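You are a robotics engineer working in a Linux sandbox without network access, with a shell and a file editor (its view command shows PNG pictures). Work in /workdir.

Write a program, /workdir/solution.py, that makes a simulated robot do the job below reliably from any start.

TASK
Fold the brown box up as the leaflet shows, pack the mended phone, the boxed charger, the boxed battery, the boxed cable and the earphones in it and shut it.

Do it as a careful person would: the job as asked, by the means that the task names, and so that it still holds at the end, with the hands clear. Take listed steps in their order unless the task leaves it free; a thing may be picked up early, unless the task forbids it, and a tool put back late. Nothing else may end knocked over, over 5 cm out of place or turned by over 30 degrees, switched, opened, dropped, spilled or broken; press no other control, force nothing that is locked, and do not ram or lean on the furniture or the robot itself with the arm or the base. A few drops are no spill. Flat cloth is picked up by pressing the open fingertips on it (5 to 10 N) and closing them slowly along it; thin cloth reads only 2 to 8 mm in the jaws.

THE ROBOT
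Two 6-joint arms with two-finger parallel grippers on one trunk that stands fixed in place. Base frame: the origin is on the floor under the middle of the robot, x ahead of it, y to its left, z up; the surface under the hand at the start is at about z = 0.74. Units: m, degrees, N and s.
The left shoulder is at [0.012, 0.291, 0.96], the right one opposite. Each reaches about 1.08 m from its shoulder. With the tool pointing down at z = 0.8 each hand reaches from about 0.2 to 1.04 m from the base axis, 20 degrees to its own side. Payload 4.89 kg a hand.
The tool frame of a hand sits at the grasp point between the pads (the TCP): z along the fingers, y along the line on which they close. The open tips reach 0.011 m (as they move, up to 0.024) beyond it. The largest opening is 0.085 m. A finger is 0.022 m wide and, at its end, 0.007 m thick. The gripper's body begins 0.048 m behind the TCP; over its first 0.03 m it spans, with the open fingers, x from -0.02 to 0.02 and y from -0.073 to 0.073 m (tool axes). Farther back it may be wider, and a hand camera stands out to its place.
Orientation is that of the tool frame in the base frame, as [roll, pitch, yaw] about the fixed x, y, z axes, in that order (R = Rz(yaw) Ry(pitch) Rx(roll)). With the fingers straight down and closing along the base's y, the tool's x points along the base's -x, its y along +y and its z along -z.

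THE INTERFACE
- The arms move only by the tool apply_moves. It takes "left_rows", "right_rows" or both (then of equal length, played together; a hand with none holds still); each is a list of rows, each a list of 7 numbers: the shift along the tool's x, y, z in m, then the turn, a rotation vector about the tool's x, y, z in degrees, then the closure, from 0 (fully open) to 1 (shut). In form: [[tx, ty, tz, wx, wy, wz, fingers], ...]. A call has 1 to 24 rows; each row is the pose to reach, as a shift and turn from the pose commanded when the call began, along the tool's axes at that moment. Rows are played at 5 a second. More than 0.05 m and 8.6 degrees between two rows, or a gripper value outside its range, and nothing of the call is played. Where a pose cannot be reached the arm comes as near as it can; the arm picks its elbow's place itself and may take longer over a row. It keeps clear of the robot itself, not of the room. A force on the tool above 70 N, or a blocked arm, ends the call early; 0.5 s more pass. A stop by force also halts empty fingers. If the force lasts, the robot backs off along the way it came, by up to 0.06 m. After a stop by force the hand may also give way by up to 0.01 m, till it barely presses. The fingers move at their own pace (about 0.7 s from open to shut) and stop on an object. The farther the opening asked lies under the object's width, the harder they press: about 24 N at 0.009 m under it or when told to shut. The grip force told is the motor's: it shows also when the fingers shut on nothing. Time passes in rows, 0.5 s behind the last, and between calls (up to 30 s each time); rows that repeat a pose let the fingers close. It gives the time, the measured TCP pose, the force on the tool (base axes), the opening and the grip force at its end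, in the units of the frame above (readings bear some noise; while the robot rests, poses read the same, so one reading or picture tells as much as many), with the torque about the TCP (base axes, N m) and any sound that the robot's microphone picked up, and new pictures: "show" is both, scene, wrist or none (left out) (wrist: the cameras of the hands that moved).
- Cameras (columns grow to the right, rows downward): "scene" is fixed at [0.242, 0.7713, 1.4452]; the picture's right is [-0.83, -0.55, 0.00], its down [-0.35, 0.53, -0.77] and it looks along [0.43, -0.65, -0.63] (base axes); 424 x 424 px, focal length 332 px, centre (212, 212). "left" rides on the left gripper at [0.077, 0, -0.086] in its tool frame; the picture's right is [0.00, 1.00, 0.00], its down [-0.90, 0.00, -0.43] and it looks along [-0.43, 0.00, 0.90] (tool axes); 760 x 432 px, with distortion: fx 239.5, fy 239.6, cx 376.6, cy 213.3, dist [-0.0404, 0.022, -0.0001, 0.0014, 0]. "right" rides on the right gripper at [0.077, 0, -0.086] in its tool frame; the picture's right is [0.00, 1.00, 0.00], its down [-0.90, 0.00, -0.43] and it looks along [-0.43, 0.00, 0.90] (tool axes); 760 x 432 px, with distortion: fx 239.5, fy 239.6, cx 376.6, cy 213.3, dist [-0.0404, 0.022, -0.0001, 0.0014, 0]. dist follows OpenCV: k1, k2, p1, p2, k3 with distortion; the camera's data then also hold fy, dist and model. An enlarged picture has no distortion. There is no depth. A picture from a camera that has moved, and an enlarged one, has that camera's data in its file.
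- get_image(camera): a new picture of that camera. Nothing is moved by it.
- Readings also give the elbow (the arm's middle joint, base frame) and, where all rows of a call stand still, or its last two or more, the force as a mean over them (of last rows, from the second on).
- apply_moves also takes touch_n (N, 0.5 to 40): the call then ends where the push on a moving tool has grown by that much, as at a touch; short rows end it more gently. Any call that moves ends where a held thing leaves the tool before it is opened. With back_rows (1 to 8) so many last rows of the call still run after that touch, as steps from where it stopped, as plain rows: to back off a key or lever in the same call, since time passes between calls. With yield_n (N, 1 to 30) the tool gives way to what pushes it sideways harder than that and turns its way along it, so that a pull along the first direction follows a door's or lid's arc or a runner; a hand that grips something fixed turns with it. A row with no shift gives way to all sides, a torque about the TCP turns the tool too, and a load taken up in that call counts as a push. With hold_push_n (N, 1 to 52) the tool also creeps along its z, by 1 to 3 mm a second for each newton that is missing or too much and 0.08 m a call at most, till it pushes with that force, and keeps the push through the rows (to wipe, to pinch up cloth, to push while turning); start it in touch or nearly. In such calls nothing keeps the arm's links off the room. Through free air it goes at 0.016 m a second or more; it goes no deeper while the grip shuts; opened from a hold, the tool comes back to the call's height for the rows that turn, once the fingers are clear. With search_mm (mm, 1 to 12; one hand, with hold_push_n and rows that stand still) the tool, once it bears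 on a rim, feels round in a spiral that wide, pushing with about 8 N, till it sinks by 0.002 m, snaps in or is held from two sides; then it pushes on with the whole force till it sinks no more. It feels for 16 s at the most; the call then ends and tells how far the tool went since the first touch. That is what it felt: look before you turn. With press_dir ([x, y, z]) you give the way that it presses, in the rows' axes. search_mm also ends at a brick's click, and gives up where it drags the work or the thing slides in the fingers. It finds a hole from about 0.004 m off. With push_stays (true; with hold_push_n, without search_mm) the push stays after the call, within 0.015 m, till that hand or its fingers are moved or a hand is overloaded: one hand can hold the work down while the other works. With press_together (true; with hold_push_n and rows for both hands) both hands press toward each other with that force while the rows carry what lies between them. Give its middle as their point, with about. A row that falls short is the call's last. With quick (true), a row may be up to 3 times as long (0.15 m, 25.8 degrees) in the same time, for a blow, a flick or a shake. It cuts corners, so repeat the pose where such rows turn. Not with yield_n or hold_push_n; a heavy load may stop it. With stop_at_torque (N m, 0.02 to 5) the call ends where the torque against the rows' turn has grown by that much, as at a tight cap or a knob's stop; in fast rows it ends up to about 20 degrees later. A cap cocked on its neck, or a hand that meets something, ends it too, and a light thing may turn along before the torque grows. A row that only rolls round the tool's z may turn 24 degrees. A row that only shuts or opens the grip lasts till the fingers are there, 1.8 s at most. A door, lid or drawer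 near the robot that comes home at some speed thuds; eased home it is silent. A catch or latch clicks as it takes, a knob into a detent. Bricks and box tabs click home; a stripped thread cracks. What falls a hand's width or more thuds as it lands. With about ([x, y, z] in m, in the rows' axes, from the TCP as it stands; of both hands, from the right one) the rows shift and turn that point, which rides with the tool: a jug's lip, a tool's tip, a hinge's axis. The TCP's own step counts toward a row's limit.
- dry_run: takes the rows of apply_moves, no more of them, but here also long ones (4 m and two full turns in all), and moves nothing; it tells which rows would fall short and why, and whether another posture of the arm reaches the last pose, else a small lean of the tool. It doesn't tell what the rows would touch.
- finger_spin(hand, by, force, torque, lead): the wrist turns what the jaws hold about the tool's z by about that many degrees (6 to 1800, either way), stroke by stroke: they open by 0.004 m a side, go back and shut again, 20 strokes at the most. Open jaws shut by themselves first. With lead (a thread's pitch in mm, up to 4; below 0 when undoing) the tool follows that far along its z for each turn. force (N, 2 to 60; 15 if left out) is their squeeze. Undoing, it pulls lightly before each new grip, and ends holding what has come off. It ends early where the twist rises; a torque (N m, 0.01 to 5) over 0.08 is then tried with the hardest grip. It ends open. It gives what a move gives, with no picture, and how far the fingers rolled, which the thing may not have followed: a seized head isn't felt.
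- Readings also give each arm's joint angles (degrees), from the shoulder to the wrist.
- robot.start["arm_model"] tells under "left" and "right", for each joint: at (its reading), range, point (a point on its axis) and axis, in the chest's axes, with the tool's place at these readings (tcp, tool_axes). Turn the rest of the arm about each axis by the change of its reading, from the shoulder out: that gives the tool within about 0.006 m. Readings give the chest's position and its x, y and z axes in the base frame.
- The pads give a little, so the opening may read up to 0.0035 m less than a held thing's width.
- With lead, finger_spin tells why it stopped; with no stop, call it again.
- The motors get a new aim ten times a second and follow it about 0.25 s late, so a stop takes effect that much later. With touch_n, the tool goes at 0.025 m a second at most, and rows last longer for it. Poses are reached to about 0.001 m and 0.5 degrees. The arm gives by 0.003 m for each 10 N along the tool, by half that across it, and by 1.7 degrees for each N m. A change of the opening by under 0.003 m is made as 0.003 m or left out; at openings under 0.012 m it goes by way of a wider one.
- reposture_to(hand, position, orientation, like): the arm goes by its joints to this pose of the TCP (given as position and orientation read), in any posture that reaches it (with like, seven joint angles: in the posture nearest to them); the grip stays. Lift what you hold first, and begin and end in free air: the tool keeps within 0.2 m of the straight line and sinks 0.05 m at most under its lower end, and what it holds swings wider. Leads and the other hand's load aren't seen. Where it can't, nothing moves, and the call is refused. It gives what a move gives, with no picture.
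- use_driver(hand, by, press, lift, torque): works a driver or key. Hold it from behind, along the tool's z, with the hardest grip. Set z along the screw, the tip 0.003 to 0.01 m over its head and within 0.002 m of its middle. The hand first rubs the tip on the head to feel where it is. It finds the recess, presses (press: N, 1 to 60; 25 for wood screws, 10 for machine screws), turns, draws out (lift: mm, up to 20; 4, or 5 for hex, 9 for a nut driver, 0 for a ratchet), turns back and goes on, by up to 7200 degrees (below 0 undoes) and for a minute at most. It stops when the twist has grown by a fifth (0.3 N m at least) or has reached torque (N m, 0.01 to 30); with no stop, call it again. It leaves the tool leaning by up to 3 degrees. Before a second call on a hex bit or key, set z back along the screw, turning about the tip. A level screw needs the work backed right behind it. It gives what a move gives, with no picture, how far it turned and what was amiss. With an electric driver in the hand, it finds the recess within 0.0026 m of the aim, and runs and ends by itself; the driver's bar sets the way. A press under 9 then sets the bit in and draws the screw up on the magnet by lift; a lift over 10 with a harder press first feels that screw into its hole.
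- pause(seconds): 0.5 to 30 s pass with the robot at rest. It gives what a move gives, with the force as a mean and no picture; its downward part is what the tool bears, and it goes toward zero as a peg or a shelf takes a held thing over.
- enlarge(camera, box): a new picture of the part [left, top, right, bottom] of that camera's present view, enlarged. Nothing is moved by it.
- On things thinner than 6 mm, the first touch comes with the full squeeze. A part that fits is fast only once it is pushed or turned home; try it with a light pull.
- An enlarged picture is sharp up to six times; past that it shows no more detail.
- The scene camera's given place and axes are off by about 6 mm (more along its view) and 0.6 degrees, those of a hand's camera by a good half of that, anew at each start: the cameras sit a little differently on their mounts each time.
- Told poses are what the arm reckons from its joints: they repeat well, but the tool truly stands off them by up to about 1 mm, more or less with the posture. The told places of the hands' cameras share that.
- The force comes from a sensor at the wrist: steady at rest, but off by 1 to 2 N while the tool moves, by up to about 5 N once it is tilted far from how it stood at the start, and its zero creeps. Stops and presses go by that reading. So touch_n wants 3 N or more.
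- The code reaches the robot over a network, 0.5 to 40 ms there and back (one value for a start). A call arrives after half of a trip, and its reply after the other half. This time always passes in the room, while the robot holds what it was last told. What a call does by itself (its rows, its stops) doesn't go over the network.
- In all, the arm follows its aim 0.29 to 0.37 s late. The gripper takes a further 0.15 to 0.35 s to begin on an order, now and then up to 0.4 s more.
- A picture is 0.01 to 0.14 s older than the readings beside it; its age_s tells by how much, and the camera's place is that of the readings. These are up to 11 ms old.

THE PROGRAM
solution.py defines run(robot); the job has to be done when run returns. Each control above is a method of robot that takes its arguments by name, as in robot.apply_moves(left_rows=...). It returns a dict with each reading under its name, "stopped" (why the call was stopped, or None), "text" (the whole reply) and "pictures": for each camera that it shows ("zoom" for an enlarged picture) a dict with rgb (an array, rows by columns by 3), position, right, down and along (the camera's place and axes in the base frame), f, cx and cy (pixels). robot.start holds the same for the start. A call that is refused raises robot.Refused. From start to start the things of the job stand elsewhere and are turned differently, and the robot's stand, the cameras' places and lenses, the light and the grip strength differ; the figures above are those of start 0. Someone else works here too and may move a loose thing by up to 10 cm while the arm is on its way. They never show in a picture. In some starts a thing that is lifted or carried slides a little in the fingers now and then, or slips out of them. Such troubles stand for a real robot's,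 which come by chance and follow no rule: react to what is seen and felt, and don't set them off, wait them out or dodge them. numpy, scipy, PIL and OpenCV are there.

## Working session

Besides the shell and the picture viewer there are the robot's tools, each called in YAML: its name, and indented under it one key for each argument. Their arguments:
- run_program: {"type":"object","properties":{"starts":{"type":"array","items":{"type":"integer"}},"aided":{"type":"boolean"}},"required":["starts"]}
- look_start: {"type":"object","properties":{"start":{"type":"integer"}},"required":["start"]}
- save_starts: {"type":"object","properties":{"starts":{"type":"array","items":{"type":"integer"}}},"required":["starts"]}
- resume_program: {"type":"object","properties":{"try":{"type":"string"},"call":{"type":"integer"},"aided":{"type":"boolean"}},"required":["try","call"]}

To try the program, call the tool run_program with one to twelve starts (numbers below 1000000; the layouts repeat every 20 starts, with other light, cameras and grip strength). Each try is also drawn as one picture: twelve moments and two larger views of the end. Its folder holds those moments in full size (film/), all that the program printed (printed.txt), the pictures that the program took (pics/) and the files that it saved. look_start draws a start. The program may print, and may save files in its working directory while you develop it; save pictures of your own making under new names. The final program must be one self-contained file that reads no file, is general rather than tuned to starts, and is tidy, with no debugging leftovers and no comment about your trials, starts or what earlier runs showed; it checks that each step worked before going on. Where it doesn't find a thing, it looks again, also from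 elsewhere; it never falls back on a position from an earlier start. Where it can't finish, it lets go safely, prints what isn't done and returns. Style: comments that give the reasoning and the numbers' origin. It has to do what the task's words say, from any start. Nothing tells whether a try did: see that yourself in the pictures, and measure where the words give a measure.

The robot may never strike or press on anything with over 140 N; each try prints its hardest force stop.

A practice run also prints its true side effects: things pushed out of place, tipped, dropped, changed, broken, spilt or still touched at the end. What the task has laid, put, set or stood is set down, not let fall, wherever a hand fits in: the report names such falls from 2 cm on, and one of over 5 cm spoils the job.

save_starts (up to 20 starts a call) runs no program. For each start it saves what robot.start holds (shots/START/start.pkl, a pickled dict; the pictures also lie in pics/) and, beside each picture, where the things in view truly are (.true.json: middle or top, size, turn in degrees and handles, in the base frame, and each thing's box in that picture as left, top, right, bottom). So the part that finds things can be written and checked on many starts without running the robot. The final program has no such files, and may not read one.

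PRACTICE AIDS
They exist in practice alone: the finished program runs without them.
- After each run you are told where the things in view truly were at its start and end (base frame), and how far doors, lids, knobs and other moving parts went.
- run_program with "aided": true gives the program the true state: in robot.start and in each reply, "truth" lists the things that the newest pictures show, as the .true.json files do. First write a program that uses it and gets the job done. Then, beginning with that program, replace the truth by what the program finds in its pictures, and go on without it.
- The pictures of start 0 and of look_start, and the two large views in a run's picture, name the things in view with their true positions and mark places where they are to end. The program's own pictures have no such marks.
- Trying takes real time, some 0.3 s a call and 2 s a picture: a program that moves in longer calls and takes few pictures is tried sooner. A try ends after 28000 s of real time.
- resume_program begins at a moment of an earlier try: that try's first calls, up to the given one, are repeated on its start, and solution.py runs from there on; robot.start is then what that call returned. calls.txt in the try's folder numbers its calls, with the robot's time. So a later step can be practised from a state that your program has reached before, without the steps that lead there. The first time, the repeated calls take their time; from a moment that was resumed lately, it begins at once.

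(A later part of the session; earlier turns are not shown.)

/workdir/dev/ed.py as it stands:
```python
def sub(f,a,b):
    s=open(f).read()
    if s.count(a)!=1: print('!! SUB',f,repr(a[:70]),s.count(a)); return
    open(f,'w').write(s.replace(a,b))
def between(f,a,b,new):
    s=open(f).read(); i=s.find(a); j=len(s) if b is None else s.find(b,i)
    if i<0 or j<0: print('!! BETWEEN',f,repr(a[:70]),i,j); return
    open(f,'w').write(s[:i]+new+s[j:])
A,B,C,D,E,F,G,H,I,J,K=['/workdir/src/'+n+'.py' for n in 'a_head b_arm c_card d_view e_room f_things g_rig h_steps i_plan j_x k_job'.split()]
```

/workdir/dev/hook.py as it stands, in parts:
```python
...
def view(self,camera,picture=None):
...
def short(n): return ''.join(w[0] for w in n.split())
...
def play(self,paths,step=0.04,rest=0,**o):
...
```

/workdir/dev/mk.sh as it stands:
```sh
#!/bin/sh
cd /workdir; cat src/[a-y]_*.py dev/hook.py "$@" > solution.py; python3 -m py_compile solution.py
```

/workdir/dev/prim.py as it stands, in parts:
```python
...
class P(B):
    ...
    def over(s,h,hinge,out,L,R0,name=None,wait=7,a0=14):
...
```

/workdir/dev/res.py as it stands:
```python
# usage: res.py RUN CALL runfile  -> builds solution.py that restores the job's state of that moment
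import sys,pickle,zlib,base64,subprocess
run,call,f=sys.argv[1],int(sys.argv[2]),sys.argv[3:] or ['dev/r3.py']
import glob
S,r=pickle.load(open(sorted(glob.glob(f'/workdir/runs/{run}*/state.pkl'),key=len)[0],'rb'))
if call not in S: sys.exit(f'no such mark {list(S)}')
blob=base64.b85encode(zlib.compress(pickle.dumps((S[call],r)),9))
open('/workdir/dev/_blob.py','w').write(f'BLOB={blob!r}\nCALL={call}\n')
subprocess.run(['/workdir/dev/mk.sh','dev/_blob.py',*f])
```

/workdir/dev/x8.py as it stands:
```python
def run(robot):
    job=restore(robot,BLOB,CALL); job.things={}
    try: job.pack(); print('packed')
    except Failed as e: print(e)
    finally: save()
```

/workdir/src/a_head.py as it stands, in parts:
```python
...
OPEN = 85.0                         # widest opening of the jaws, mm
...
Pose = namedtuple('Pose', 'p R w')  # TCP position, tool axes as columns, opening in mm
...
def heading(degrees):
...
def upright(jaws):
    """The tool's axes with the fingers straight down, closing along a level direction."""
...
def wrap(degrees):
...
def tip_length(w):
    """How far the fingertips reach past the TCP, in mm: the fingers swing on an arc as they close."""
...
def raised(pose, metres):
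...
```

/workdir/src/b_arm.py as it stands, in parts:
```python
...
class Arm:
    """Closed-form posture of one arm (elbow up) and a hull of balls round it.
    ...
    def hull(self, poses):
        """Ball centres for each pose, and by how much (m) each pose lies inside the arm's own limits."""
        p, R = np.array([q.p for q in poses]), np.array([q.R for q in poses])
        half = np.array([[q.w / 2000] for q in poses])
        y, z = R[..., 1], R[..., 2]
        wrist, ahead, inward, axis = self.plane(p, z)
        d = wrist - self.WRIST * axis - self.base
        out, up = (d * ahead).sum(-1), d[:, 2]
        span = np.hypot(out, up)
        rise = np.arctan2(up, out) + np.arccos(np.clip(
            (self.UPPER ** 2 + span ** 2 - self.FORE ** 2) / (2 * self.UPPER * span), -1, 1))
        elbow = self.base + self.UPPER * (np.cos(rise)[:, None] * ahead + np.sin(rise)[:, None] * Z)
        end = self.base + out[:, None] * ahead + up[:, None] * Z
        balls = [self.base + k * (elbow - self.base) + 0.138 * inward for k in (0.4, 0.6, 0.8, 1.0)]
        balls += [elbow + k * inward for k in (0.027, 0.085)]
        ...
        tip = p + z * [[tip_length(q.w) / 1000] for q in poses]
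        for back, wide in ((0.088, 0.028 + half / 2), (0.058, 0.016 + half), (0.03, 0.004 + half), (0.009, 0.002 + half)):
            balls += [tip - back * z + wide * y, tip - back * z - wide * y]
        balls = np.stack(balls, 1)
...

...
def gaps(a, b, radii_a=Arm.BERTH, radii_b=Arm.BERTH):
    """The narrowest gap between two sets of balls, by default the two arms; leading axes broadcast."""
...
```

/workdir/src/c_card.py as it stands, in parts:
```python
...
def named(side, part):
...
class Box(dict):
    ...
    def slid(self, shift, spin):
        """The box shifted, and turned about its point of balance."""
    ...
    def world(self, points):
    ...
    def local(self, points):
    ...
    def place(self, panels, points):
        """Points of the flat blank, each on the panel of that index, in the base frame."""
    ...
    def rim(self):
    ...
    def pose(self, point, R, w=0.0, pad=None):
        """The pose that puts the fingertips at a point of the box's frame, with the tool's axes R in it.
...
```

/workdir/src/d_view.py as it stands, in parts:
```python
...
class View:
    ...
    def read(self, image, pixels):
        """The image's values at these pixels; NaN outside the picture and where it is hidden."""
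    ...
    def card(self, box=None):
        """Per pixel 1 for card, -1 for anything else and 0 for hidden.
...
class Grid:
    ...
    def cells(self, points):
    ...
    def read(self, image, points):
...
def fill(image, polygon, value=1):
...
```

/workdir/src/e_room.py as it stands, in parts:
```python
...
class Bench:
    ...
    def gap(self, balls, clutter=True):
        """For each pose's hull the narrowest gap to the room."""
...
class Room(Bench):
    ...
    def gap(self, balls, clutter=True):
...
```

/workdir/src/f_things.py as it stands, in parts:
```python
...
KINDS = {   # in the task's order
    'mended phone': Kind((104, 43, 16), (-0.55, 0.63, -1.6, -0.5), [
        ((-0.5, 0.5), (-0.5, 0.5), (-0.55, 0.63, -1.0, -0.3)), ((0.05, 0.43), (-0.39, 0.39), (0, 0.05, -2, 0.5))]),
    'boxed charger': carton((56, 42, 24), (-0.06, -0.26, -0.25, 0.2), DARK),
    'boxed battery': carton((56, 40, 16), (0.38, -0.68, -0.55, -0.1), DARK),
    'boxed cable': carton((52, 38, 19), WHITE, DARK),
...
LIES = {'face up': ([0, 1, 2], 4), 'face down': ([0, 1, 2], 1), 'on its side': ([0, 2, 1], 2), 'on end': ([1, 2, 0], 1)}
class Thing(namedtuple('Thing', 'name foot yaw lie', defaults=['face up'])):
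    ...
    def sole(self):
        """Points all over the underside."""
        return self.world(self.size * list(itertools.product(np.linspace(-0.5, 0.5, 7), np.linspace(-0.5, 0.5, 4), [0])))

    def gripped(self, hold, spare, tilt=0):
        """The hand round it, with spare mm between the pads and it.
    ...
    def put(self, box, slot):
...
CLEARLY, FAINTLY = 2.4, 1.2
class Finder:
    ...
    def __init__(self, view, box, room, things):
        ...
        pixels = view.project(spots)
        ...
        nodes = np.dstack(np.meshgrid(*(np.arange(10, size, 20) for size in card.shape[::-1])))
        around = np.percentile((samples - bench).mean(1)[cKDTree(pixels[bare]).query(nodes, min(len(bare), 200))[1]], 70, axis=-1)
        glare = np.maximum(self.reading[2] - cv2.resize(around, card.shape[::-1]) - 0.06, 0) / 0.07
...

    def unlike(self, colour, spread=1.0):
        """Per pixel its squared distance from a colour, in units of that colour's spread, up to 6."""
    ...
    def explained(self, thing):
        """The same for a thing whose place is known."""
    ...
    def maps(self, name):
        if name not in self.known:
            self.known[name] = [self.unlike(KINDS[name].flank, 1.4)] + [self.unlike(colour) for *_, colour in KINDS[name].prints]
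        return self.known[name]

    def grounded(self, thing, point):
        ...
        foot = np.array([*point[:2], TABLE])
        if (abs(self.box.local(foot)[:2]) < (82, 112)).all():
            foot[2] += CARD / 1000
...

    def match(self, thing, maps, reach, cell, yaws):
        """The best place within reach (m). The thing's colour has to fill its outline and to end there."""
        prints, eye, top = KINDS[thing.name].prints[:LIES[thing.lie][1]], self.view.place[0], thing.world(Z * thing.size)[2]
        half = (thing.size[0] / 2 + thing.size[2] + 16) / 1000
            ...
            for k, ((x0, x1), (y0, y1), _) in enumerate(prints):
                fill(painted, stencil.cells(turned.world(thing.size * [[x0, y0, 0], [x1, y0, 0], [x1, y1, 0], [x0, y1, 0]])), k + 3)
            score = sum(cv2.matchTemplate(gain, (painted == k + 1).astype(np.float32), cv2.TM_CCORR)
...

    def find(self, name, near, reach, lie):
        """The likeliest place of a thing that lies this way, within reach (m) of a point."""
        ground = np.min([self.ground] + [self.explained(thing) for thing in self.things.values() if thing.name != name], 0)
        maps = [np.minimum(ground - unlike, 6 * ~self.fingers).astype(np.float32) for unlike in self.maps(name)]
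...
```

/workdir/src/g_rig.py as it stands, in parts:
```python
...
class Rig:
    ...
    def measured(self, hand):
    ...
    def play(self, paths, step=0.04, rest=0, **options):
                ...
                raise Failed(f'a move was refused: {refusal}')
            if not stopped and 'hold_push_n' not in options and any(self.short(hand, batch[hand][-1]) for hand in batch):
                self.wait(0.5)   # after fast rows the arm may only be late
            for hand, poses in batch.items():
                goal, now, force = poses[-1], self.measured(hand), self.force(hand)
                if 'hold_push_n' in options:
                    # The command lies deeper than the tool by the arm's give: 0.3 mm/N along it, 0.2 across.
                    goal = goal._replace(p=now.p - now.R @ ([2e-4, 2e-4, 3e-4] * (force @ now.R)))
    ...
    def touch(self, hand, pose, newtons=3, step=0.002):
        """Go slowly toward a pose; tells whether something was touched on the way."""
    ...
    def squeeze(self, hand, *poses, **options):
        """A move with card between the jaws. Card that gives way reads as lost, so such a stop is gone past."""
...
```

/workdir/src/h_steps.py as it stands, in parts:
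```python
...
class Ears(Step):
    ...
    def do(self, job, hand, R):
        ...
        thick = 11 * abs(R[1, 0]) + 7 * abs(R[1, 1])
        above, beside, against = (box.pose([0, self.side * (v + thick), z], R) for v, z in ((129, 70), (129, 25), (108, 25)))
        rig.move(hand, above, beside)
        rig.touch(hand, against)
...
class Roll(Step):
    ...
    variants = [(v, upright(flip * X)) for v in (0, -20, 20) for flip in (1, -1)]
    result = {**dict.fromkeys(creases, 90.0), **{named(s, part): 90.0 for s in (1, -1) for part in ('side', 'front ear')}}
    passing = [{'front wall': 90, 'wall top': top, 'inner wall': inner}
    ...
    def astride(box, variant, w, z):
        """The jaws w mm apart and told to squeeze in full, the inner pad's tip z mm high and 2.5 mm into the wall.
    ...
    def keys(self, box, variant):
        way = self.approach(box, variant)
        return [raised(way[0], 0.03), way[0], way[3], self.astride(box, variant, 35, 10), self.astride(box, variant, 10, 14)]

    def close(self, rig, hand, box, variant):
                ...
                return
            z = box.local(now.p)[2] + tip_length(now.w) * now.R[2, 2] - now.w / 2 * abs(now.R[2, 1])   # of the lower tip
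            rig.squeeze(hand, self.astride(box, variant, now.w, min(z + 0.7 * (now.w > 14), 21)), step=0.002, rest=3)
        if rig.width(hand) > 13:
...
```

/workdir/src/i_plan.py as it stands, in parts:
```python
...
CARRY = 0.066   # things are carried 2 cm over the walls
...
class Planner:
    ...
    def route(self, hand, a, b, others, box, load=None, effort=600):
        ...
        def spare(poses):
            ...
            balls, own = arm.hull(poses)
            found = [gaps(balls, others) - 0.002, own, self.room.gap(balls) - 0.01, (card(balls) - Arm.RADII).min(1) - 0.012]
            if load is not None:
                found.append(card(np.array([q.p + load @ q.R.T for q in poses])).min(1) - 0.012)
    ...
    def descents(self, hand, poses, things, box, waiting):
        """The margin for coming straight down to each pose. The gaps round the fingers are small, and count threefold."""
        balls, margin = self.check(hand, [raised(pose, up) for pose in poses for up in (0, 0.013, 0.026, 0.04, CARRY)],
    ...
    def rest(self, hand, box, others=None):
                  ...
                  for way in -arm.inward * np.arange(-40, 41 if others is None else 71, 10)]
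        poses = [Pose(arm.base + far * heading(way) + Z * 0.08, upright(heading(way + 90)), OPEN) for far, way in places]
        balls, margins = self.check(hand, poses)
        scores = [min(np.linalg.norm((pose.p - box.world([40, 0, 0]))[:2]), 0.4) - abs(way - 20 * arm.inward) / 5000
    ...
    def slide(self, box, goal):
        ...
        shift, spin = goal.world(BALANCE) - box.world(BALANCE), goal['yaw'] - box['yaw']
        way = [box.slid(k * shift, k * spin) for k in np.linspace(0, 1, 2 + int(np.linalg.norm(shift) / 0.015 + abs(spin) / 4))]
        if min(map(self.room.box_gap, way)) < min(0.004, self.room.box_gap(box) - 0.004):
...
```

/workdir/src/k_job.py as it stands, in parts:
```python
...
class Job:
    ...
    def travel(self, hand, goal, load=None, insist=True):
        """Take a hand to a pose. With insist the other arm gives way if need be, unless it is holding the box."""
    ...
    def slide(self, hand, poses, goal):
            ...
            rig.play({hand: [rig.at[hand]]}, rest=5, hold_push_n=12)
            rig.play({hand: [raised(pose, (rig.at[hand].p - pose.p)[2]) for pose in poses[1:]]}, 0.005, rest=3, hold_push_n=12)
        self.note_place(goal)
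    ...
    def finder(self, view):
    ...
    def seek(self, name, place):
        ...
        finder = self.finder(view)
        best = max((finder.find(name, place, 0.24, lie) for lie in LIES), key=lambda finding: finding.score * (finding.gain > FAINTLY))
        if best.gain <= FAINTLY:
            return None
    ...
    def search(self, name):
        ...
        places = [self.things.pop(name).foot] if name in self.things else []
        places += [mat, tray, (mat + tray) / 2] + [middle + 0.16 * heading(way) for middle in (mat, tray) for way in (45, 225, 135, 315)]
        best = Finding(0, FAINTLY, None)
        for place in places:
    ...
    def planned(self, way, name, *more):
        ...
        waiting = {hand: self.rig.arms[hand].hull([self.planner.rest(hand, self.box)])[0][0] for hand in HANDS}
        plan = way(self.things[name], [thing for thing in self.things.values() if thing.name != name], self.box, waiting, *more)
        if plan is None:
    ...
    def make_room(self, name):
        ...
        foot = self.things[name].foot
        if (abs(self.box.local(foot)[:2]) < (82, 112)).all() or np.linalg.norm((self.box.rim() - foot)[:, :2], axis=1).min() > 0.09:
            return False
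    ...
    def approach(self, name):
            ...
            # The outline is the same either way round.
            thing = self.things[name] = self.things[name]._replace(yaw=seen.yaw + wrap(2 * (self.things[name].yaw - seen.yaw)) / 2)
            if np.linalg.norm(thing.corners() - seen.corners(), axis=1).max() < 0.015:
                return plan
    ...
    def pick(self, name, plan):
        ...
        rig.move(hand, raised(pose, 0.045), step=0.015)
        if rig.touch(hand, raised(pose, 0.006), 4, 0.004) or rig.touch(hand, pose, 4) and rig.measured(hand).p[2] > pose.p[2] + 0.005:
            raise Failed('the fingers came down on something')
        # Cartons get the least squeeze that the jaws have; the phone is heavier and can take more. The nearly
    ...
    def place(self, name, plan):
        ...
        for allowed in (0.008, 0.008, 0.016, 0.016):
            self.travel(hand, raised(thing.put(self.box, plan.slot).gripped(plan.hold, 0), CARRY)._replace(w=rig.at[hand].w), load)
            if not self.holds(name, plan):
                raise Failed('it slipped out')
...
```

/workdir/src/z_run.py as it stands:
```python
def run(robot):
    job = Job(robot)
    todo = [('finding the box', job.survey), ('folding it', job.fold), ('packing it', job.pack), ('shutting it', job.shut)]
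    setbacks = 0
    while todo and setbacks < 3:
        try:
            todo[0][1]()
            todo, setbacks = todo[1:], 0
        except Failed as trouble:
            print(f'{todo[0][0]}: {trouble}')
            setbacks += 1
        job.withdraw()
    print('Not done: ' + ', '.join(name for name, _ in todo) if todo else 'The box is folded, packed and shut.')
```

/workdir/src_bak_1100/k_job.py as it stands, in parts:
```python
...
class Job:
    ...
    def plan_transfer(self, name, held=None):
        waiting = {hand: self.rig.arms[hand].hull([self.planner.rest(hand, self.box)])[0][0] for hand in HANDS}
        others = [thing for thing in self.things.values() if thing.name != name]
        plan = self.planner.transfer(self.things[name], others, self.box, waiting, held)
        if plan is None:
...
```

```bash
cd /workdir && cat > /tmp/e2.py <<'E'
exec(open('dev/ed.py').read())
sub(B,"""        for back, wide in ((0.088, 0.028 + half / 2), (0.058, 0.016 + half), (0.03, 0.004 + half), (0.009, 0.002 + half)):""",
"""        for back, wide in ((0.088, 0.028 + half / 2), (0.058, 0.016 + half),
                           (0.03, 0.004 + half), (0.009, 0.002 + half)):""")
sub(F,"""        return self.world(self.size * list(itertools.product(np.linspace(-0.5, 0.5, 7), np.linspace(-0.5, 0.5, 4), [0])))""",
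"""        shares = itertools.product(np.linspace(-0.5, 0.5, 7), np.linspace(-0.5, 0.5, 4), [0])
        return self.world(self.size * list(shares))""")
sub(F,"""        around = np.percentile((samples - bench).mean(1)[cKDTree(pixels[bare]).query(nodes, min(len(bare), 200))[1]], 70, axis=-1)""",
"""        nearest = cKDTree(pixels[bare]).query(nodes, min(len(bare), 200))[1]
        around = np.percentile((samples - bench).mean(1)[nearest], 70, axis=-1)""")
sub(F,"""        if name not in self.known:
            self.known[name] = [self.unlike(KINDS[name].flank, 1.4)] + [self.unlike(colour) for *_, colour in KINDS[name].prints]""",
"""        \"\"\"The same for the colours of a thing's flanks and of each of its prints.\"\"\"
        if name not in self.known:
            _, flank, prints = KINDS[name]
            self.known[name] = [self.unlike(flank, 1.4)] + [self.unlike(colour) for *_, colour in prints]""")
sub(F,"""        prints, eye, top = KINDS[thing.name].prints[:LIES[thing.lie][1]], self.view.place[0], thing.world(Z * thing.size)[2]""",
"""        prints = KINDS[thing.name].prints[:LIES[thing.lie][1]]
        eye, top = self.view.place[0], thing.world(Z * thing.size)[2]""")
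sub(F,"""                fill(painted, stencil.cells(turned.world(thing.size * [[x0, y0, 0], [x1, y0, 0], [x1, y1, 0], [x0, y1, 0]])), k + 3)""",
"""                patch = turned.world(thing.size * [[x0, y0, 0], [x1, y0, 0], [x1, y1, 0], [x0, y1, 0]])
                fill(painted, stencil.cells(patch), k + 3)""")
sub(F,"""        ground = np.min([self.ground] + [self.explained(thing) for thing in self.things.values() if thing.name != name], 0)""",
"""        others = [self.explained(thing) for thing in self.things.values() if thing.name != name]
        ground = np.min([self.ground, *others], 0)""")
sub(F,"        if (abs(self.box.local(foot)[:2]) < (82, 112)).all():","        if self.box.covers(foot):")
sub(G,"""            if not stopped and 'hold_push_n' not in options and any(self.short(hand, batch[hand][-1]) for hand in batch):
""","""            pushing = 'hold_push_n' in options
            if not stopped and not pushing and any(self.short(hand, batch[hand][-1]) for hand in batch):
""")
sub(G,"                if 'hold_push_n' in options:\n","                if pushing:\n")
sub(H,"""        above, beside, against = (box.pose([0, self.side * (v + thick), z], R) for v, z in ((129, 70), (129, 25), (108, 25)))""",
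"""        above, beside, against = (box.pose([0, self.side * (v + thick), z], R)
                                  for v, z in ((129, 70), (129, 25), (108, 25)))""")
sub(H,"""    result = {**dict.fromkeys(creases, 90.0), **{named(s, part): 90.0 for s in (1, -1) for part in ('side', 'front ear')}}""",
"""    result = dict.fromkeys(creases + [named(s, part) for s in (1, -1) for part in ('side', 'front ear')], 90.0)""")
sub(H,"""        return [raised(way[0], 0.03), way[0], way[3], self.astride(box, variant, 35, 10), self.astride(box, variant, 10, 14)]""",
"""        return [raised(way[0], 0.03), way[0], way[3],
                self.astride(box, variant, 35, 10), self.astride(box, variant, 10, 14)]""")
sub(H,"""            z = box.local(now.p)[2] + tip_length(now.w) * now.R[2, 2] - now.w / 2 * abs(now.R[2, 1])   # of the lower tip
            rig.squeeze(hand, self.astride(box, variant, now.w, min(z + 0.7 * (now.w > 14), 21)), step=0.002, rest=3)""",
"""            tip = box.local(now.p)[2] + tip_length(now.w) * now.R[2, 2] - now.w / 2 * abs(now.R[2, 1])
            rig.squeeze(hand, self.astride(box, variant, now.w, min(tip + 0.7 * (now.w > 14), 21)), step=0.002, rest=3)""")
sub(I,"""            found = [gaps(balls, others) - 0.002, own, self.room.gap(balls) - 0.01, (card(balls) - Arm.RADII).min(1) - 0.012]""",
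"""            found = [gaps(balls, others) - 0.002, own, self.room.gap(balls) - 0.01,
                     (card(balls) - Arm.RADII).min(1) - 0.012]""")
sub(I,'''"""The margin for coming straight down to each pose. The gaps round the fingers are small, and count threefold."""''','''"""The margin for coming straight down to each pose. The small gaps round the fingers count threefold."""''')
sub(I,"""        poses = [Pose(arm.base + far * heading(way) + Z * 0.08, upright(heading(way + 90)), OPEN) for far, way in places]""",
"""        poses = [Pose(arm.base + far * heading(way) + Z * 0.08, upright(heading(way + 90)), OPEN)
                 for far, way in places]""")
sub(I,"""        way = [box.slid(k * shift, k * spin) for k in np.linspace(0, 1, 2 + int(np.linalg.norm(shift) / 0.015 + abs(spin) / 4))]""",
"""        count = 2 + int(np.linalg.norm(shift) / 0.015 + abs(spin) / 4)
        way = [box.slid(k * shift, k * spin) for k in np.linspace(0, 1, count)]""")
sub(K,"""            rig.play({hand: [raised(pose, (rig.at[hand].p - pose.p)[2]) for pose in poses[1:]]}, 0.005, rest=3, hold_push_n=12)""",
"""            level = [raised(pose, (rig.at[hand].p - pose.p)[2]) for pose in poses[1:]]
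            rig.play({hand: level}, 0.005, rest=3, hold_push_n=12)""")
sub(K,"""        best = max((finder.find(name, place, 0.24, lie) for lie in LIES), key=lambda finding: finding.score * (finding.gain > FAINTLY))""",
"""        best = max((finder.find(name, place, 0.24, lie) for lie in LIES),
                   key=lambda finding: finding.score * (finding.gain > FAINTLY))""")
sub(K,"""        places += [mat, tray, (mat + tray) / 2] + [middle + 0.16 * heading(way) for middle in (mat, tray) for way in (45, 225, 135, 315)]""",
"""        places += [mat, tray, (mat + tray) / 2]
        places += [middle + 0.16 * heading(way) for middle in (mat, tray) for way in (45, 225, 135, 315)]""")
sub(K,"""        plan = way(self.things[name], [thing for thing in self.things.values() if thing.name != name], self.box, waiting, *more)""",
"""        others = [thing for thing in self.things.values() if thing.name != name]
        plan = way(self.things[name], others, self.box, waiting, *more)""")
sub(K,"""        if (abs(self.box.local(foot)[:2]) < (82, 112)).all() or np.linalg.norm((self.box.rim() - foot)[:, :2], axis=1).min() > 0.09:""",
"""        if self.box.covers(foot) or np.linalg.norm((self.box.rim() - foot)[:, :2], axis=1).min() > 0.09:""")
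sub(K,"""            thing = self.things[name] = self.things[name]._replace(yaw=seen.yaw + wrap(2 * (self.things[name].yaw - seen.yaw)) / 2)
""","""            turned = wrap(2 * (self.things[name].yaw - seen.yaw)) / 2
            thing = self.things[name] = self.things[name]._replace(yaw=seen.yaw + turned)
""")
sub(K,"""        if rig.touch(hand, raised(pose, 0.006), 4, 0.004) or rig.touch(hand, pose, 4) and rig.measured(hand).p[2] > pose.p[2] + 0.005:
""","""        touched = rig.touch(hand, raised(pose, 0.006), 4, 0.004) or rig.touch(hand, pose, 4)
        if touched and rig.measured(hand).p[2] > pose.p[2] + 0.005:
""")
sub(K,"""            self.travel(hand, raised(thing.put(self.box, plan.slot).gripped(plan.hold, 0), CARRY)._replace(w=rig.at[hand].w), load)
""","""            over = raised(thing.put(self.box, plan.slot).gripped(plan.hold, 0), CARRY)
            self.travel(hand, over._replace(w=rig.at[hand].w), load)
""")
sub('/workdir/src/z_run.py',"""    todo = [('finding the box', job.survey), ('folding it', job.fold), ('packing it', job.pack), ('shutting it', job.shut)]""",
"""    todo = [('finding the box', job.survey), ('folding it', job.fold),
            ('packing it', job.pack), ('shutting it', job.shut)]""")
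E
python3 /tmp/e2.py; cat src/c_card.py; awk '/^class Room/,0' src/e_room.py
```

```text
# ---------------------------------------------------------------------------------------------- the box

CARD = 3.0      # thickness; the creases lie at half of it
Panel = namedtuple('Panel', 'parent hinge out outline')


def named(side, part):
    return ('left ' if side > 0 else 'right ') + part


def die_cut():
    """The flat blank, measured from overhead pictures: each panel's crease, way out and outline."""
    def across(*half):
        return list(half) + [(u, -v) for u, v in reversed(half)]

    panels = {
        'base': (None, (0, 0), X, across((-81.5, 111.5), (81.5, 111.5))),
        'front wall': ('base', (-81.5, 0), -X, across((-81.5, 112), (-126.5, 112))),
        'wall top': ('front wall', (-126.5, 0), -X, across((-126.5, 109), (-133.3, 109))),
        'inner wall': ('wall top', (-133.3, 0), -X, across(
            (-133.3, 108.5), (-177.5, 106), (-177.5, 78), (-180.5, 76), (-180.5, 48), (-177.5, 46))),
        'back wall': ('base', (81.5, 0), X, across((81.5, 111.5), (126.8, 111.5))),
        'lid': ('back wall', (126.8, 0), X, across((126.8, 107), (280.3, 107))),
        'flap': ('lid', (280.3, 0), X, across((280.3, 101), (317, 90))),
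    }
    for s in (1, -1):
        for part, parent, hinge, out, outline in (
                ('side', 'base', (0, 111.5), s * Y, [(-79.7, 111.5), (-79.7, 156.7), (79.7, 156.7), (79.7, 111.5)]),
                ('front ear', named(s, 'side'), (-78.2, 0), -X,
                 [(-78.2, 114), (-137.3, 114), (-137.3, 145), (-116, 155), (-78.2, 155)]),
                ('back ear', named(s, 'side'), (78.2, 0), X,
                 [(78.2, 114), (130.3, 114), (130.3, 145), (111, 155), (78.2, 155)]),
                ('wing', 'lid', (0, 107), s * Y,
                 [(131, 107), (134, 115), (141, 123), (156, 134), (173, 143), (259, 143), (273.5, 107)])):
            panels[named(s, part)] = (parent, (hinge[0], s * hinge[1]), out, [(u, s * v) for u, v in outline])
    return {name: Panel(parent, np.array([*hinge, CARD / 2]), out, np.array(outline, float))
            for name, (parent, hinge, out, outline) in panels.items()}


PANELS = die_cut()


def rim_samples():
    """Points every 6 mm round each panel: the panel's index, the point and the way along the rim."""
    rows = []
    for index, panel in enumerate(PANELS.values()):
        for a, b in zip(panel.outline, np.roll(panel.outline, -1, 0)):
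            count = int(np.linalg.norm(b - a) // 6)
            rows += [[index, *(a + (b - a) * (k + 0.5) / count), 0, *unit(b - a), 0] for k in range(count)]
    rows = np.array(rows)
    return rows[:, 0].astype(int), rows[:, 1:4], rows[:, 4:]


RIM_PANEL, RIM_POINT, RIM_WAY = rim_samples()
BALANCE = np.array([68, 0, CARD])   # the middle of the blank's weight
LID_POINTS = np.array([[u, v, CARD / 2] for u in range(140, 275, 16) for v in range(-96, 97, 16)])


class Box(dict):
    """Where the box is ('x', 'y', 'yaw') and how far each crease is folded (by the panel's name)."""

    @classmethod
    def flat(cls, x, y, yaw):
        return cls({'x': x, 'y': y, 'yaw': yaw, **dict.fromkeys(PANELS, 0.0)})

    def but(self, changes):
        return Box({**self, **changes})

    def slid(self, shift, spin):
        """The box shifted, and turned about its point of balance."""
        turned = self.but({'yaw': self['yaw'] + spin})
        x, y, _ = turned.world([0, 0, 0]) + self.world(BALANCE) - turned.world(BALANCE) + shift
        return turned.but({'x': x, 'y': y})

    def handles(self):
        """The middles of the sides that stand up, by which the box can be gripped."""
        return [[0, side * 111.5, 30] for side in (1, -1) if self[named(side, 'side')] > 75]

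    @property
    def axes(self):
        return turn(Z, self['yaw'])

    def world(self, points):
        return np.array([self['x'], self['y'], TABLE]) + np.asarray(points) @ self.axes.T / 1000

    def local(self, points):
        return (points - self.world([0, 0, 0])) @ self.axes * 1000

    def frames(self):
        """For each panel the rotation and shift that take it from the flat blank into the box's frame."""
        frames = {None: (np.eye(3), np.zeros(3))}
        for name, panel in PANELS.items():
            R, t = frames[panel.parent]
            bend = turn([panel.out[1], -panel.out[0], 0], self[name])
            frames[name] = (R @ bend, t + R @ (panel.hinge - bend @ panel.hinge))
        del frames[None]
        return frames

    def place(self, panels, points):
        """Points of the flat blank, each on the panel of that index, in the base frame."""
        R, t = (np.array(part)[panels] for part in zip(*self.frames().values()))
        return self.world(np.einsum('nij,nj->ni', R, points) + t)

    def rim(self):
        return self.place(RIM_PANEL, RIM_POINT + Z * CARD / 2)

    def skin(self):
        """Points of the card that stands up: the rims, and the lid, which is wider than a hand."""
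        points = np.vstack([self.rim(), self.place(np.full(len(LID_POINTS), list(PANELS).index('lid')), LID_POINTS)])
        return points[points[:, 2] > TABLE + 0.012]

    def slabs(self):
        """Each panel's outline on its outer face, its middle plane and its inner face, in the base frame."""
        origin, axes = self.world([0, 0, 0]), self.axes / 1000
        return [origin + (panel.outline @ R[:, :2].T + t + np.outer([0, CARD / 2, CARD], R[:, 2])[:, None]) @ axes.T
                for panel, (R, t) in zip(PANELS.values(), self.frames().values())]

    def pose(self, point, R, w=0.0, pad=None):
        """The pose that puts the fingertips at a point of the box's frame, with the tool's axes R in it.

        With pad, a direction, it is the tip of the pad of the finger on that side that goes there.
        """
        side = 0 if pad is None else np.sign(R[:, 1] @ pad)
        return Pose(self.world(point - R @ [0, side * w / 2, tip_length(w)]), self.axes @ R, w)


def moved(a, b):
    """How far the corners of the base lie apart in two findings of the box."""
    corners = [[u, v, 0] for u in (-82, 82) for v in (-112, 112)]
    return np.linalg.norm(a.world(corners) - b.world(corners), axis=1).max()


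class Room(Bench):
    """The bench's front edge, the wall at its end, the mat and all that stands about."""

    def __init__(self, views, pairs, box):
        self.grid = grid = Grid(box.world([60, 0, 0]), 0.95, 0.004)
        self.spots = grid.points()
        light = np.array([view.from_above(np.log(view.light), grid) for view in views])
        self.front = self.find_front(light, box)
        depth = self.depth(self.spots)
        bench = (depth > 0.015) & (depth < 0.72)
        far = np.linalg.norm(self.spots - box.world(BALANCE), axis=-1)

        def common(layers, percentile):
            """What most views see in each cell, each taken against its own reading of the bare bench."""
            near = [layer[bench & (far < 0.6) & np.isfinite(layer)] for layer in layers]
            return self.agreed(np.array([layer - np.percentile(values, percentile)
                                         for layer, values in zip(layers, near) if len(values)]), 0.5)

        light = common(light, 50)
        brown = common([view.from_above(view.brown, grid) for view in views], 30)
        self.mat = self.find_mat((light < -0.6) & bench)
        self.wall = self.find_wall(light, brown, bench, box)

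        # Flat clutter: the mat, and beyond the blank whatever is brown (the tools' leather tray).
        clutter = cv2.morphologyEx(((brown > 0.25) & bench & (far > 0.4)).astype(np.uint8),
                                   cv2.MORPH_OPEN, np.ones((5, 5), np.uint8))
        fill(clutter, grid.cells(self.mat))
        self.free = (ndimage.distance_transform_edt(1 - clutter) - ndimage.distance_transform_edt(clutter)) * grid.cell

        points = np.vstack([tall_points(*pair) for pair in pairs])
        points = points[(self.depth(points) > 0) & (points @ self.wall[0] > self.wall[1] + 0.05)]
        if len(points):
            points = points[cKDTree(points).query_ball_point(points, 0.05, return_length=True) >= 4]
        # What is seen up there stands on something, and may go on above the picture: the leaflet is 0.35 m high.
        tops = np.where(points[:, 2] > TABLE + 0.12, TABLE + 0.36, points[:, 2] + 0.02)
        self.tall = cKDTree([[x, y, z] for (x, y, _), top in zip(points, tops) for z in np.arange(TABLE, top, 0.03)]
                            + [[0, 0, -1]])

    @staticmethod
    def agreed(layers, share):
        """Per cell the value that this share of the views that see it stay under."""
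        rank = (share * np.maximum(np.isfinite(layers).sum(0) - 1, 0)).astype(int)
        return np.nan_to_num(np.take_along_axis(np.sort(layers, 0), rank[None], 0)[0])

    def find_front(self, light, box):
        """The normal and offset of the line with the most edge along it that passes between robot and blank."""
        # Only edges that lie in the bench's plane fall on the same cell from every viewpoint.
        slopes = np.array([np.gradient(cv2.GaussianBlur(layer, (7, 7), 1.2))[::-1] for layer in light])
        edge = np.minimum(self.agreed(np.hypot(slopes[:, 0], slopes[:, 1]), 0.25) / 0.04, 1)
        blank = cv2.dilate(silhouette(box, self.grid.cells, edge.shape), np.ones((7, 7), np.uint8))
        use = (edge > 0.125) & (np.isfinite(light).sum(0) >= 2) & (blank == 0)
        across = unit(np.nansum(np.clip(slopes, -0.05, 0.05), 0)[:, use].T + 1e-9)
        offsets = np.arange(1000) * self.grid.cell - 2
        lines = []
        for normal in map(heading, np.arange(-75, 75.1, 0.5)):
            bins = np.round((self.spots[use] @ normal + 2) / self.grid.cell).astype(int)
            votes = ndimage.gaussian_filter1d(np.bincount(bins, (across @ normal[:2]) ** 8 * edge[use], 1000), 1)
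            behind = box.world([0, 0, 0]) @ normal - offsets
            votes = (votes - ndimage.median_filter(votes, 21)) * ((offsets > 0.15) & (behind > 0.04) & (behind < 0.45))
            lines.append((votes.max(), normal, offsets[votes.argmax()]))
        return max(lines, key=lambda line: line[0])[1:]

    def find_wall(self, light, brown, bench, box):
        """The wall stands square to the front edge beyond the mat. Its foot is a dark line, and it is bluer."""
        normal = np.cross(Z, self.front[0])
        normal *= np.sign(normal @ (box.world([0, 0, 0]) - self.mat.mean(0)))
        first = (self.mat @ normal).min() + 0.016
        bins = np.round((first - self.spots @ normal) / self.grid.cell).astype(int) * bench
        light, brown = (np.array([np.median(layer[bins == k]) if (bins == k).any() else 0 for k in range(1, 100)])
                        for layer in (light, brown))
        k = np.arange(6, 93)
        score = np.minimum(light[k - 6], light[k + 6]) - light[k] + 2 * (brown[k - 2] - brown[k + 2])
        return normal, first - (k[score.argmax()] + 1) * self.grid.cell

    def find_mat(self, dark):
        """The corners of the mat: the dark rectangle on the bench."""
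        patch = Grid([0, 0], 0.22, self.grid.cell)
        found = []
        for angle in range(0, 180, 2):
            corners = np.array([[-1, -1, 0], [1, -1, 0], [1, 1, 0], [-1, 1, 0]]) * [*MAT / 2, 0] @ turn(Z, angle).T
            shape = np.zeros((patch.size, patch.size), np.float32)
            fill(shape, patch.cells(corners * 1.2), -1)
            fill(shape, patch.cells(corners))
            _, score, _, cell = cv2.minMaxLoc(cv2.matchTemplate(dark.astype(np.float32), shape, cv2.TM_CCORR))
            found.append((score, corners + self.spots[cell[1] + patch.size // 2, cell[0] + patch.size // 2]))
        return max(found, key=lambda entry: entry[0])[1]

    def keep_clear(self, point, radius):
        self.free = np.minimum(self.free, np.linalg.norm((self.spots - point)[..., :2], axis=-1) - radius)

    def depth(self, points):
        """How far points lie in from the bench's front edge."""
        return points @ self.front[0] - self.front[1]

    def upright_gap(self, points):
        """The way to the wall or to anything tall. The wall is found to 1 cm; a sheet's margins bear no marks."""
        tall = self.tall.query(points, distance_upper_bound=0.2)[0]
        return np.minimum(points @ self.wall[0] - self.wall[1] - 0.008, np.minimum(tall, 0.2) - 0.03)

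    def clutter_gap(self, points):
        """The way to the flat clutter, taken to be 3 cm high all over for the things that lie on it."""
        beside, above = self.grid.read(self.free, points), points[..., 2] - TABLE - 0.03
        return np.where(above > 0, np.hypot(np.maximum(beside, 0), above), beside)

    def gap(self, balls, clutter=True):
        gap = self.upright_gap(balls)
        if clutter:
            gap = np.minimum(gap, self.clutter_gap(balls))
        return np.minimum((gap - Arm.RADII).min(-1), super().gap(balls))

    def box_gap(self, box):
        """By how much the box lies clear of everything, with the base wholly on the bench."""
        rim = box.rim()[::2]
        base = box.world([[u, v, 0] for u in (-83, 83) for v in (-113, 113)])
        return min(self.upright_gap(rim).min(), self.grid.read(self.free, rim).min(), self.depth(base).min() - 0.01)
```

```bash
cd /workdir && cat > /tmp/e3.py <<'E'
exec(open('dev/ed.py').read())
sub(C,"""    def frames(self):
""",'''    def covers(self, point):
        """Whether a point lies over the base."""
        return (abs(self.local(point)[:2]) < (82, 112)).all()

    def frames(self):
''')
E
python3 /tmp/e3.py; awk 'length>120{print FILENAME":"FNR":"length": "$0}' src/[a-z]_*.py; cat src/[a-z]_*.py > /tmp/final.py; python3 -m pyflakes /tmp/final.py 2>&1 | head; python3 dev/res.py 089_start25 430 dev/x8.py; cat dev/tt.sh
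```

```text
python3.13: No module named pyflakes
#!/bin/sh
# compact traces
for d in /workdir/runs/$1*; do echo "== $d"; python3 - "$d/trace.txt" <<'P'
import sys,re
out=''
for l in open(sys.argv[1]):
    l=l.rstrip()
    if re.match(r'   (spot|w |heard)',l) and not (len(sys.argv)>2): 
        if 'heard' in l and 'click' not in l: out+=' HEARD'+l[8:60]
        continue
    l=l.replace('np.int64','').replace('stopped in ','').replace('the held thing left the tool; the','LEFT').replace(' score ',' s').replace(' skew 0.00','').replace('the force on the tool passed its limit','FORCE')
    if l.startswith('   '): out+=' '+l.strip()[:110]
    elif '  after' in l: out+=' ->'+l.split('after')[1][2:]
    else: out+='\n'+l[:170]
print(out)
P
done
```

resume_program:
  try: "089_start25"
  call: 430
  aided: true

```text
start 25: the program ran to its end; ended at 1476 s after 154 calls; force stops 0; side effects: none; picture: runs/091_start25/film.png
truly, at the start (base frame, m): brown box middle [0.616, -0.017, 0.741], turned -66.0 degrees; mended phone middle [0.558, -0.322, 0.754], turned -109.0 degrees; brown box inside top [0.618, -0.016, 0.743], turned -66.0 degrees; boxed charger middle [0.651, -0.331, 0.758], turned -116.0 degrees; boxed battery middle [0.613, -0.429, 0.754], turned -107.0 degrees; boxed cable middle [0.735, -0.364, 0.755], turned -110.0 degrees; earphones middle [0.696, -0.462, 0.755], turned -118.0 degrees; brown box left side middle [0.562, 0.106, 0.741], turned to 0.0 degrees (shut 90.0, open 0.0); brown box left front ear middle [0.465, 0.062, 0.741], turned to -0.0 degrees (shut 90.0, open 0.0); brown box front wall middle [0.521, -0.059, 0.741], turned to -0.0 degrees (shut 90.0, open 0.0); brown box wall top middle [0.497, -0.07,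 0.741], turned to -0.0 degrees (shut 90.0, open 0.0); brown box inner wall middle [0.474, -0.08, 0.741], turned to -0.0 degrees (shut 90.0, open 0.0); brown box left back ear middle [0.657, 0.147, 0.741], turned to 0.0 degrees (shut 90.0, open 0.0); brown box back wall middle [0.712, 0.025, 0.741], turned to -0.0 degrees (shut 90.0, open 0.0); brown box right side middle [0.671, -0.14, 0.741], turned to 0.0 degrees (shut 90.0, open 0.0); brown box right front ear middle [0.573, -0.183, 0.741], turned to -0.0 degrees (shut 90.0, open 0.0)
truly, at the end (base frame, m): brown box middle [0.621, -0.019, 0.741], turned -65.0 degrees; mended phone middle [0.644, 0.034, 0.751], turned -65.0 degrees; brown box inside top [0.623, -0.018, 0.743], turned -65.0 degrees; boxed charger middle [0.632, -0.088, 0.755], turned 115.0 degrees; boxed battery middle [0.604, -0.028, 0.751], turned -65.0 degrees; boxed cable middle [0.577, 0.031, 0.752], turned 115.0 degrees; earphones middle [0.682, -0.04, 0.752], turned -65.0 degrees; brown box wall top middle [0.55, -0.052, 0.787], turned to 88.4 degrees (shut 90.0, open 0.0); brown box inner wall middle [0.554, -0.05, 0.765], turned to 90.7 degrees (shut 90.0, open 0.0); brown box left side middle [0.574, 0.083, 0.764], turned to 89.6 degrees (shut 90.0, open 0.0); brown box front wall middle [0.547, -0.053, 0.764], turned to 89.3 degrees (shut 90.0, open 0.0); brown box left back ear middle [0.657, 0.094, 0.764], turned to 85.6 degrees (shut 90.0, open 0.0); brown box left lid wing middle [0.715, 0.154, 0.84], turned to 58.3 degrees (shut 90.0, open 0.0); brown box back wall middle [0.711, 0.023, 0.756], turned to 41.2 degrees (shut 90.0, open 0.0); brown box lid middle [0.773, 0.052, 0.828], turned to 6.5 degrees (shut 90.0, open 0.0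); brown box right side middle [0.669, -0.12, 0.764], turned to 89.4 degrees (shut 90.0, open 0.0)
truly, parts that move: brown box left side turns from 90 (shut) to 0 (open) degrees: 0 at the start, 0 to 89.6 on the way, 89.6 at the end; brown box left front ear turns from 90 (shut) to 0 (open) degrees: -0 at the start, -0 to 89.6 on the way, 89.6 at the end; brown box front wall turns from 90 (shut) to 0 (open) degrees: -0 at the start, -0 to 89.3 on the way, 89.3 at the end; brown box wall top turns from 90 (shut) to 0 (open) degrees: -0 at the start, -0 to 88.4 on the way, 88.4 at the end; brown box inner wall turns from 90 (shut) to 0 (open) degrees: -0 at the start, -0 to 90.7 on the way, 90.7 at the end; brown box left back ear turns from 90 (shut) to 0 (open) degrees: 0 at the start, 0 to 85.6 on the way, 85.6 at the end; brown box back wall turns from 90 (shut) to 0 (open) degrees: -0 at the start, -0 to 41.2 on the way, 41.2 at the end; brown box right side turns from 90 (shut) to 0 (open) degrees: 0 at the start, 0 to 89.4 on the way, 89.4 at the end
packed
```

```bash
cd /workdir; cat runs/091_start25/trace.txt | cut -c1-200
```

```text
   spot pho:1/0 cha:13/-106 bat:- cab:- ear:-
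1152 #432 search boxed battery
   found battery on its side [ 0.62  -0.43   0.746] 253 true [0.619, -0.43, 0.766] -107 tilt 90 age 0
1160 #436 search boxed cable
   found cable on end [ 0.644 -0.21   0.74 ] 40 true [0.644, -0.21, 0.766] -151 tilt 90 age 0
1169 #440 search earphones
   found earphones on end [ 0.696 -0.462  0.746] 150 true [0.696, -0.462, 0.768] 92 tilt 90 age 0
   spot pho:1/0
1187 #447 mended phone right (1, 1, 0, 4) 20 t0 (46, 38, 270) score 30
   w 42.9 g 17
   spot pho:1/0
   spot cha:16/79
   spot cha:23/-103
1223 #465 boxed charger right (0, 1, 0, 4) 20 t0 (-18, 0, 90) score 25
boxed charger: the fingers did not close on it as they should
1236 #472 search boxed charger
   found charger on end [ 0.64  -0.346  0.746] 153 true [0.64, -0.346, 0.774] 78 tilt 90 age 0
   topple
1257 #480 search boxed charger
   found charger face down [ 0.657 -0.309  0.746] 65 true [0.657, -0.309, 0.758] 65 tilt 180 age 0
   spot cha:0/0
1268 #486 boxed charger right (1, 1, -12, 4) 20 t0 (-18, -65, 90) score 25
   w 41.5 g 9
   spot cha:2/0
   topple
1307 #504 search boxed battery
   found battery face down [ 0.592 -0.422  0.746] 74 true [0.592, -0.422, 0.754] -107 tilt 180 age 0
   spot bat:0/-180
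1317 #510 boxed battery right (1, 1, -12, 4) 20 t0 (-18, 0, 90) score 20
   w 40.0 g 20
   spot bat:1/-180
   topple
1363 #529 search boxed cable
   found cable face down [ 0.669 -0.238  0.74 ] 129 true [0.668, -0.239, 0.749] 129 tilt 180 age 0
   spot cab:0/0
1382 #536 boxed cable right (1, 1, 0, 4) 20 t0 (-18, 65, 90) score 27
   w 37.7 g 8
   spot cab:2/0
   topple
1417 #553 search earphones
   found earphones on end [ 0.695 -0.463  0.746] 147 true [0.695, -0.462, 0.768] -70 tilt 90 age 0
   topple
1437 #561 search earphones
   found earphones face up [ 0.68  -0.49   0.746] 239 true [0.679, -0.49, 0.755] -120 tilt 0 age 0
   spot ear:0/0
1447 #567 earphones right (1, -1, -34, 4) 20 t0 (48, -44, 270) score 8
   w 39.7 g 8
   spot ear:0/0
   spot pho:1/1
   spot cha:0/-1
   spot bat:1/-180
   spot cab:1/-1
   spot ear:1/0
packed
```

```bash
cd /workdir && dev/mk.sh dev/r3.py
```

```text
(no output)
```

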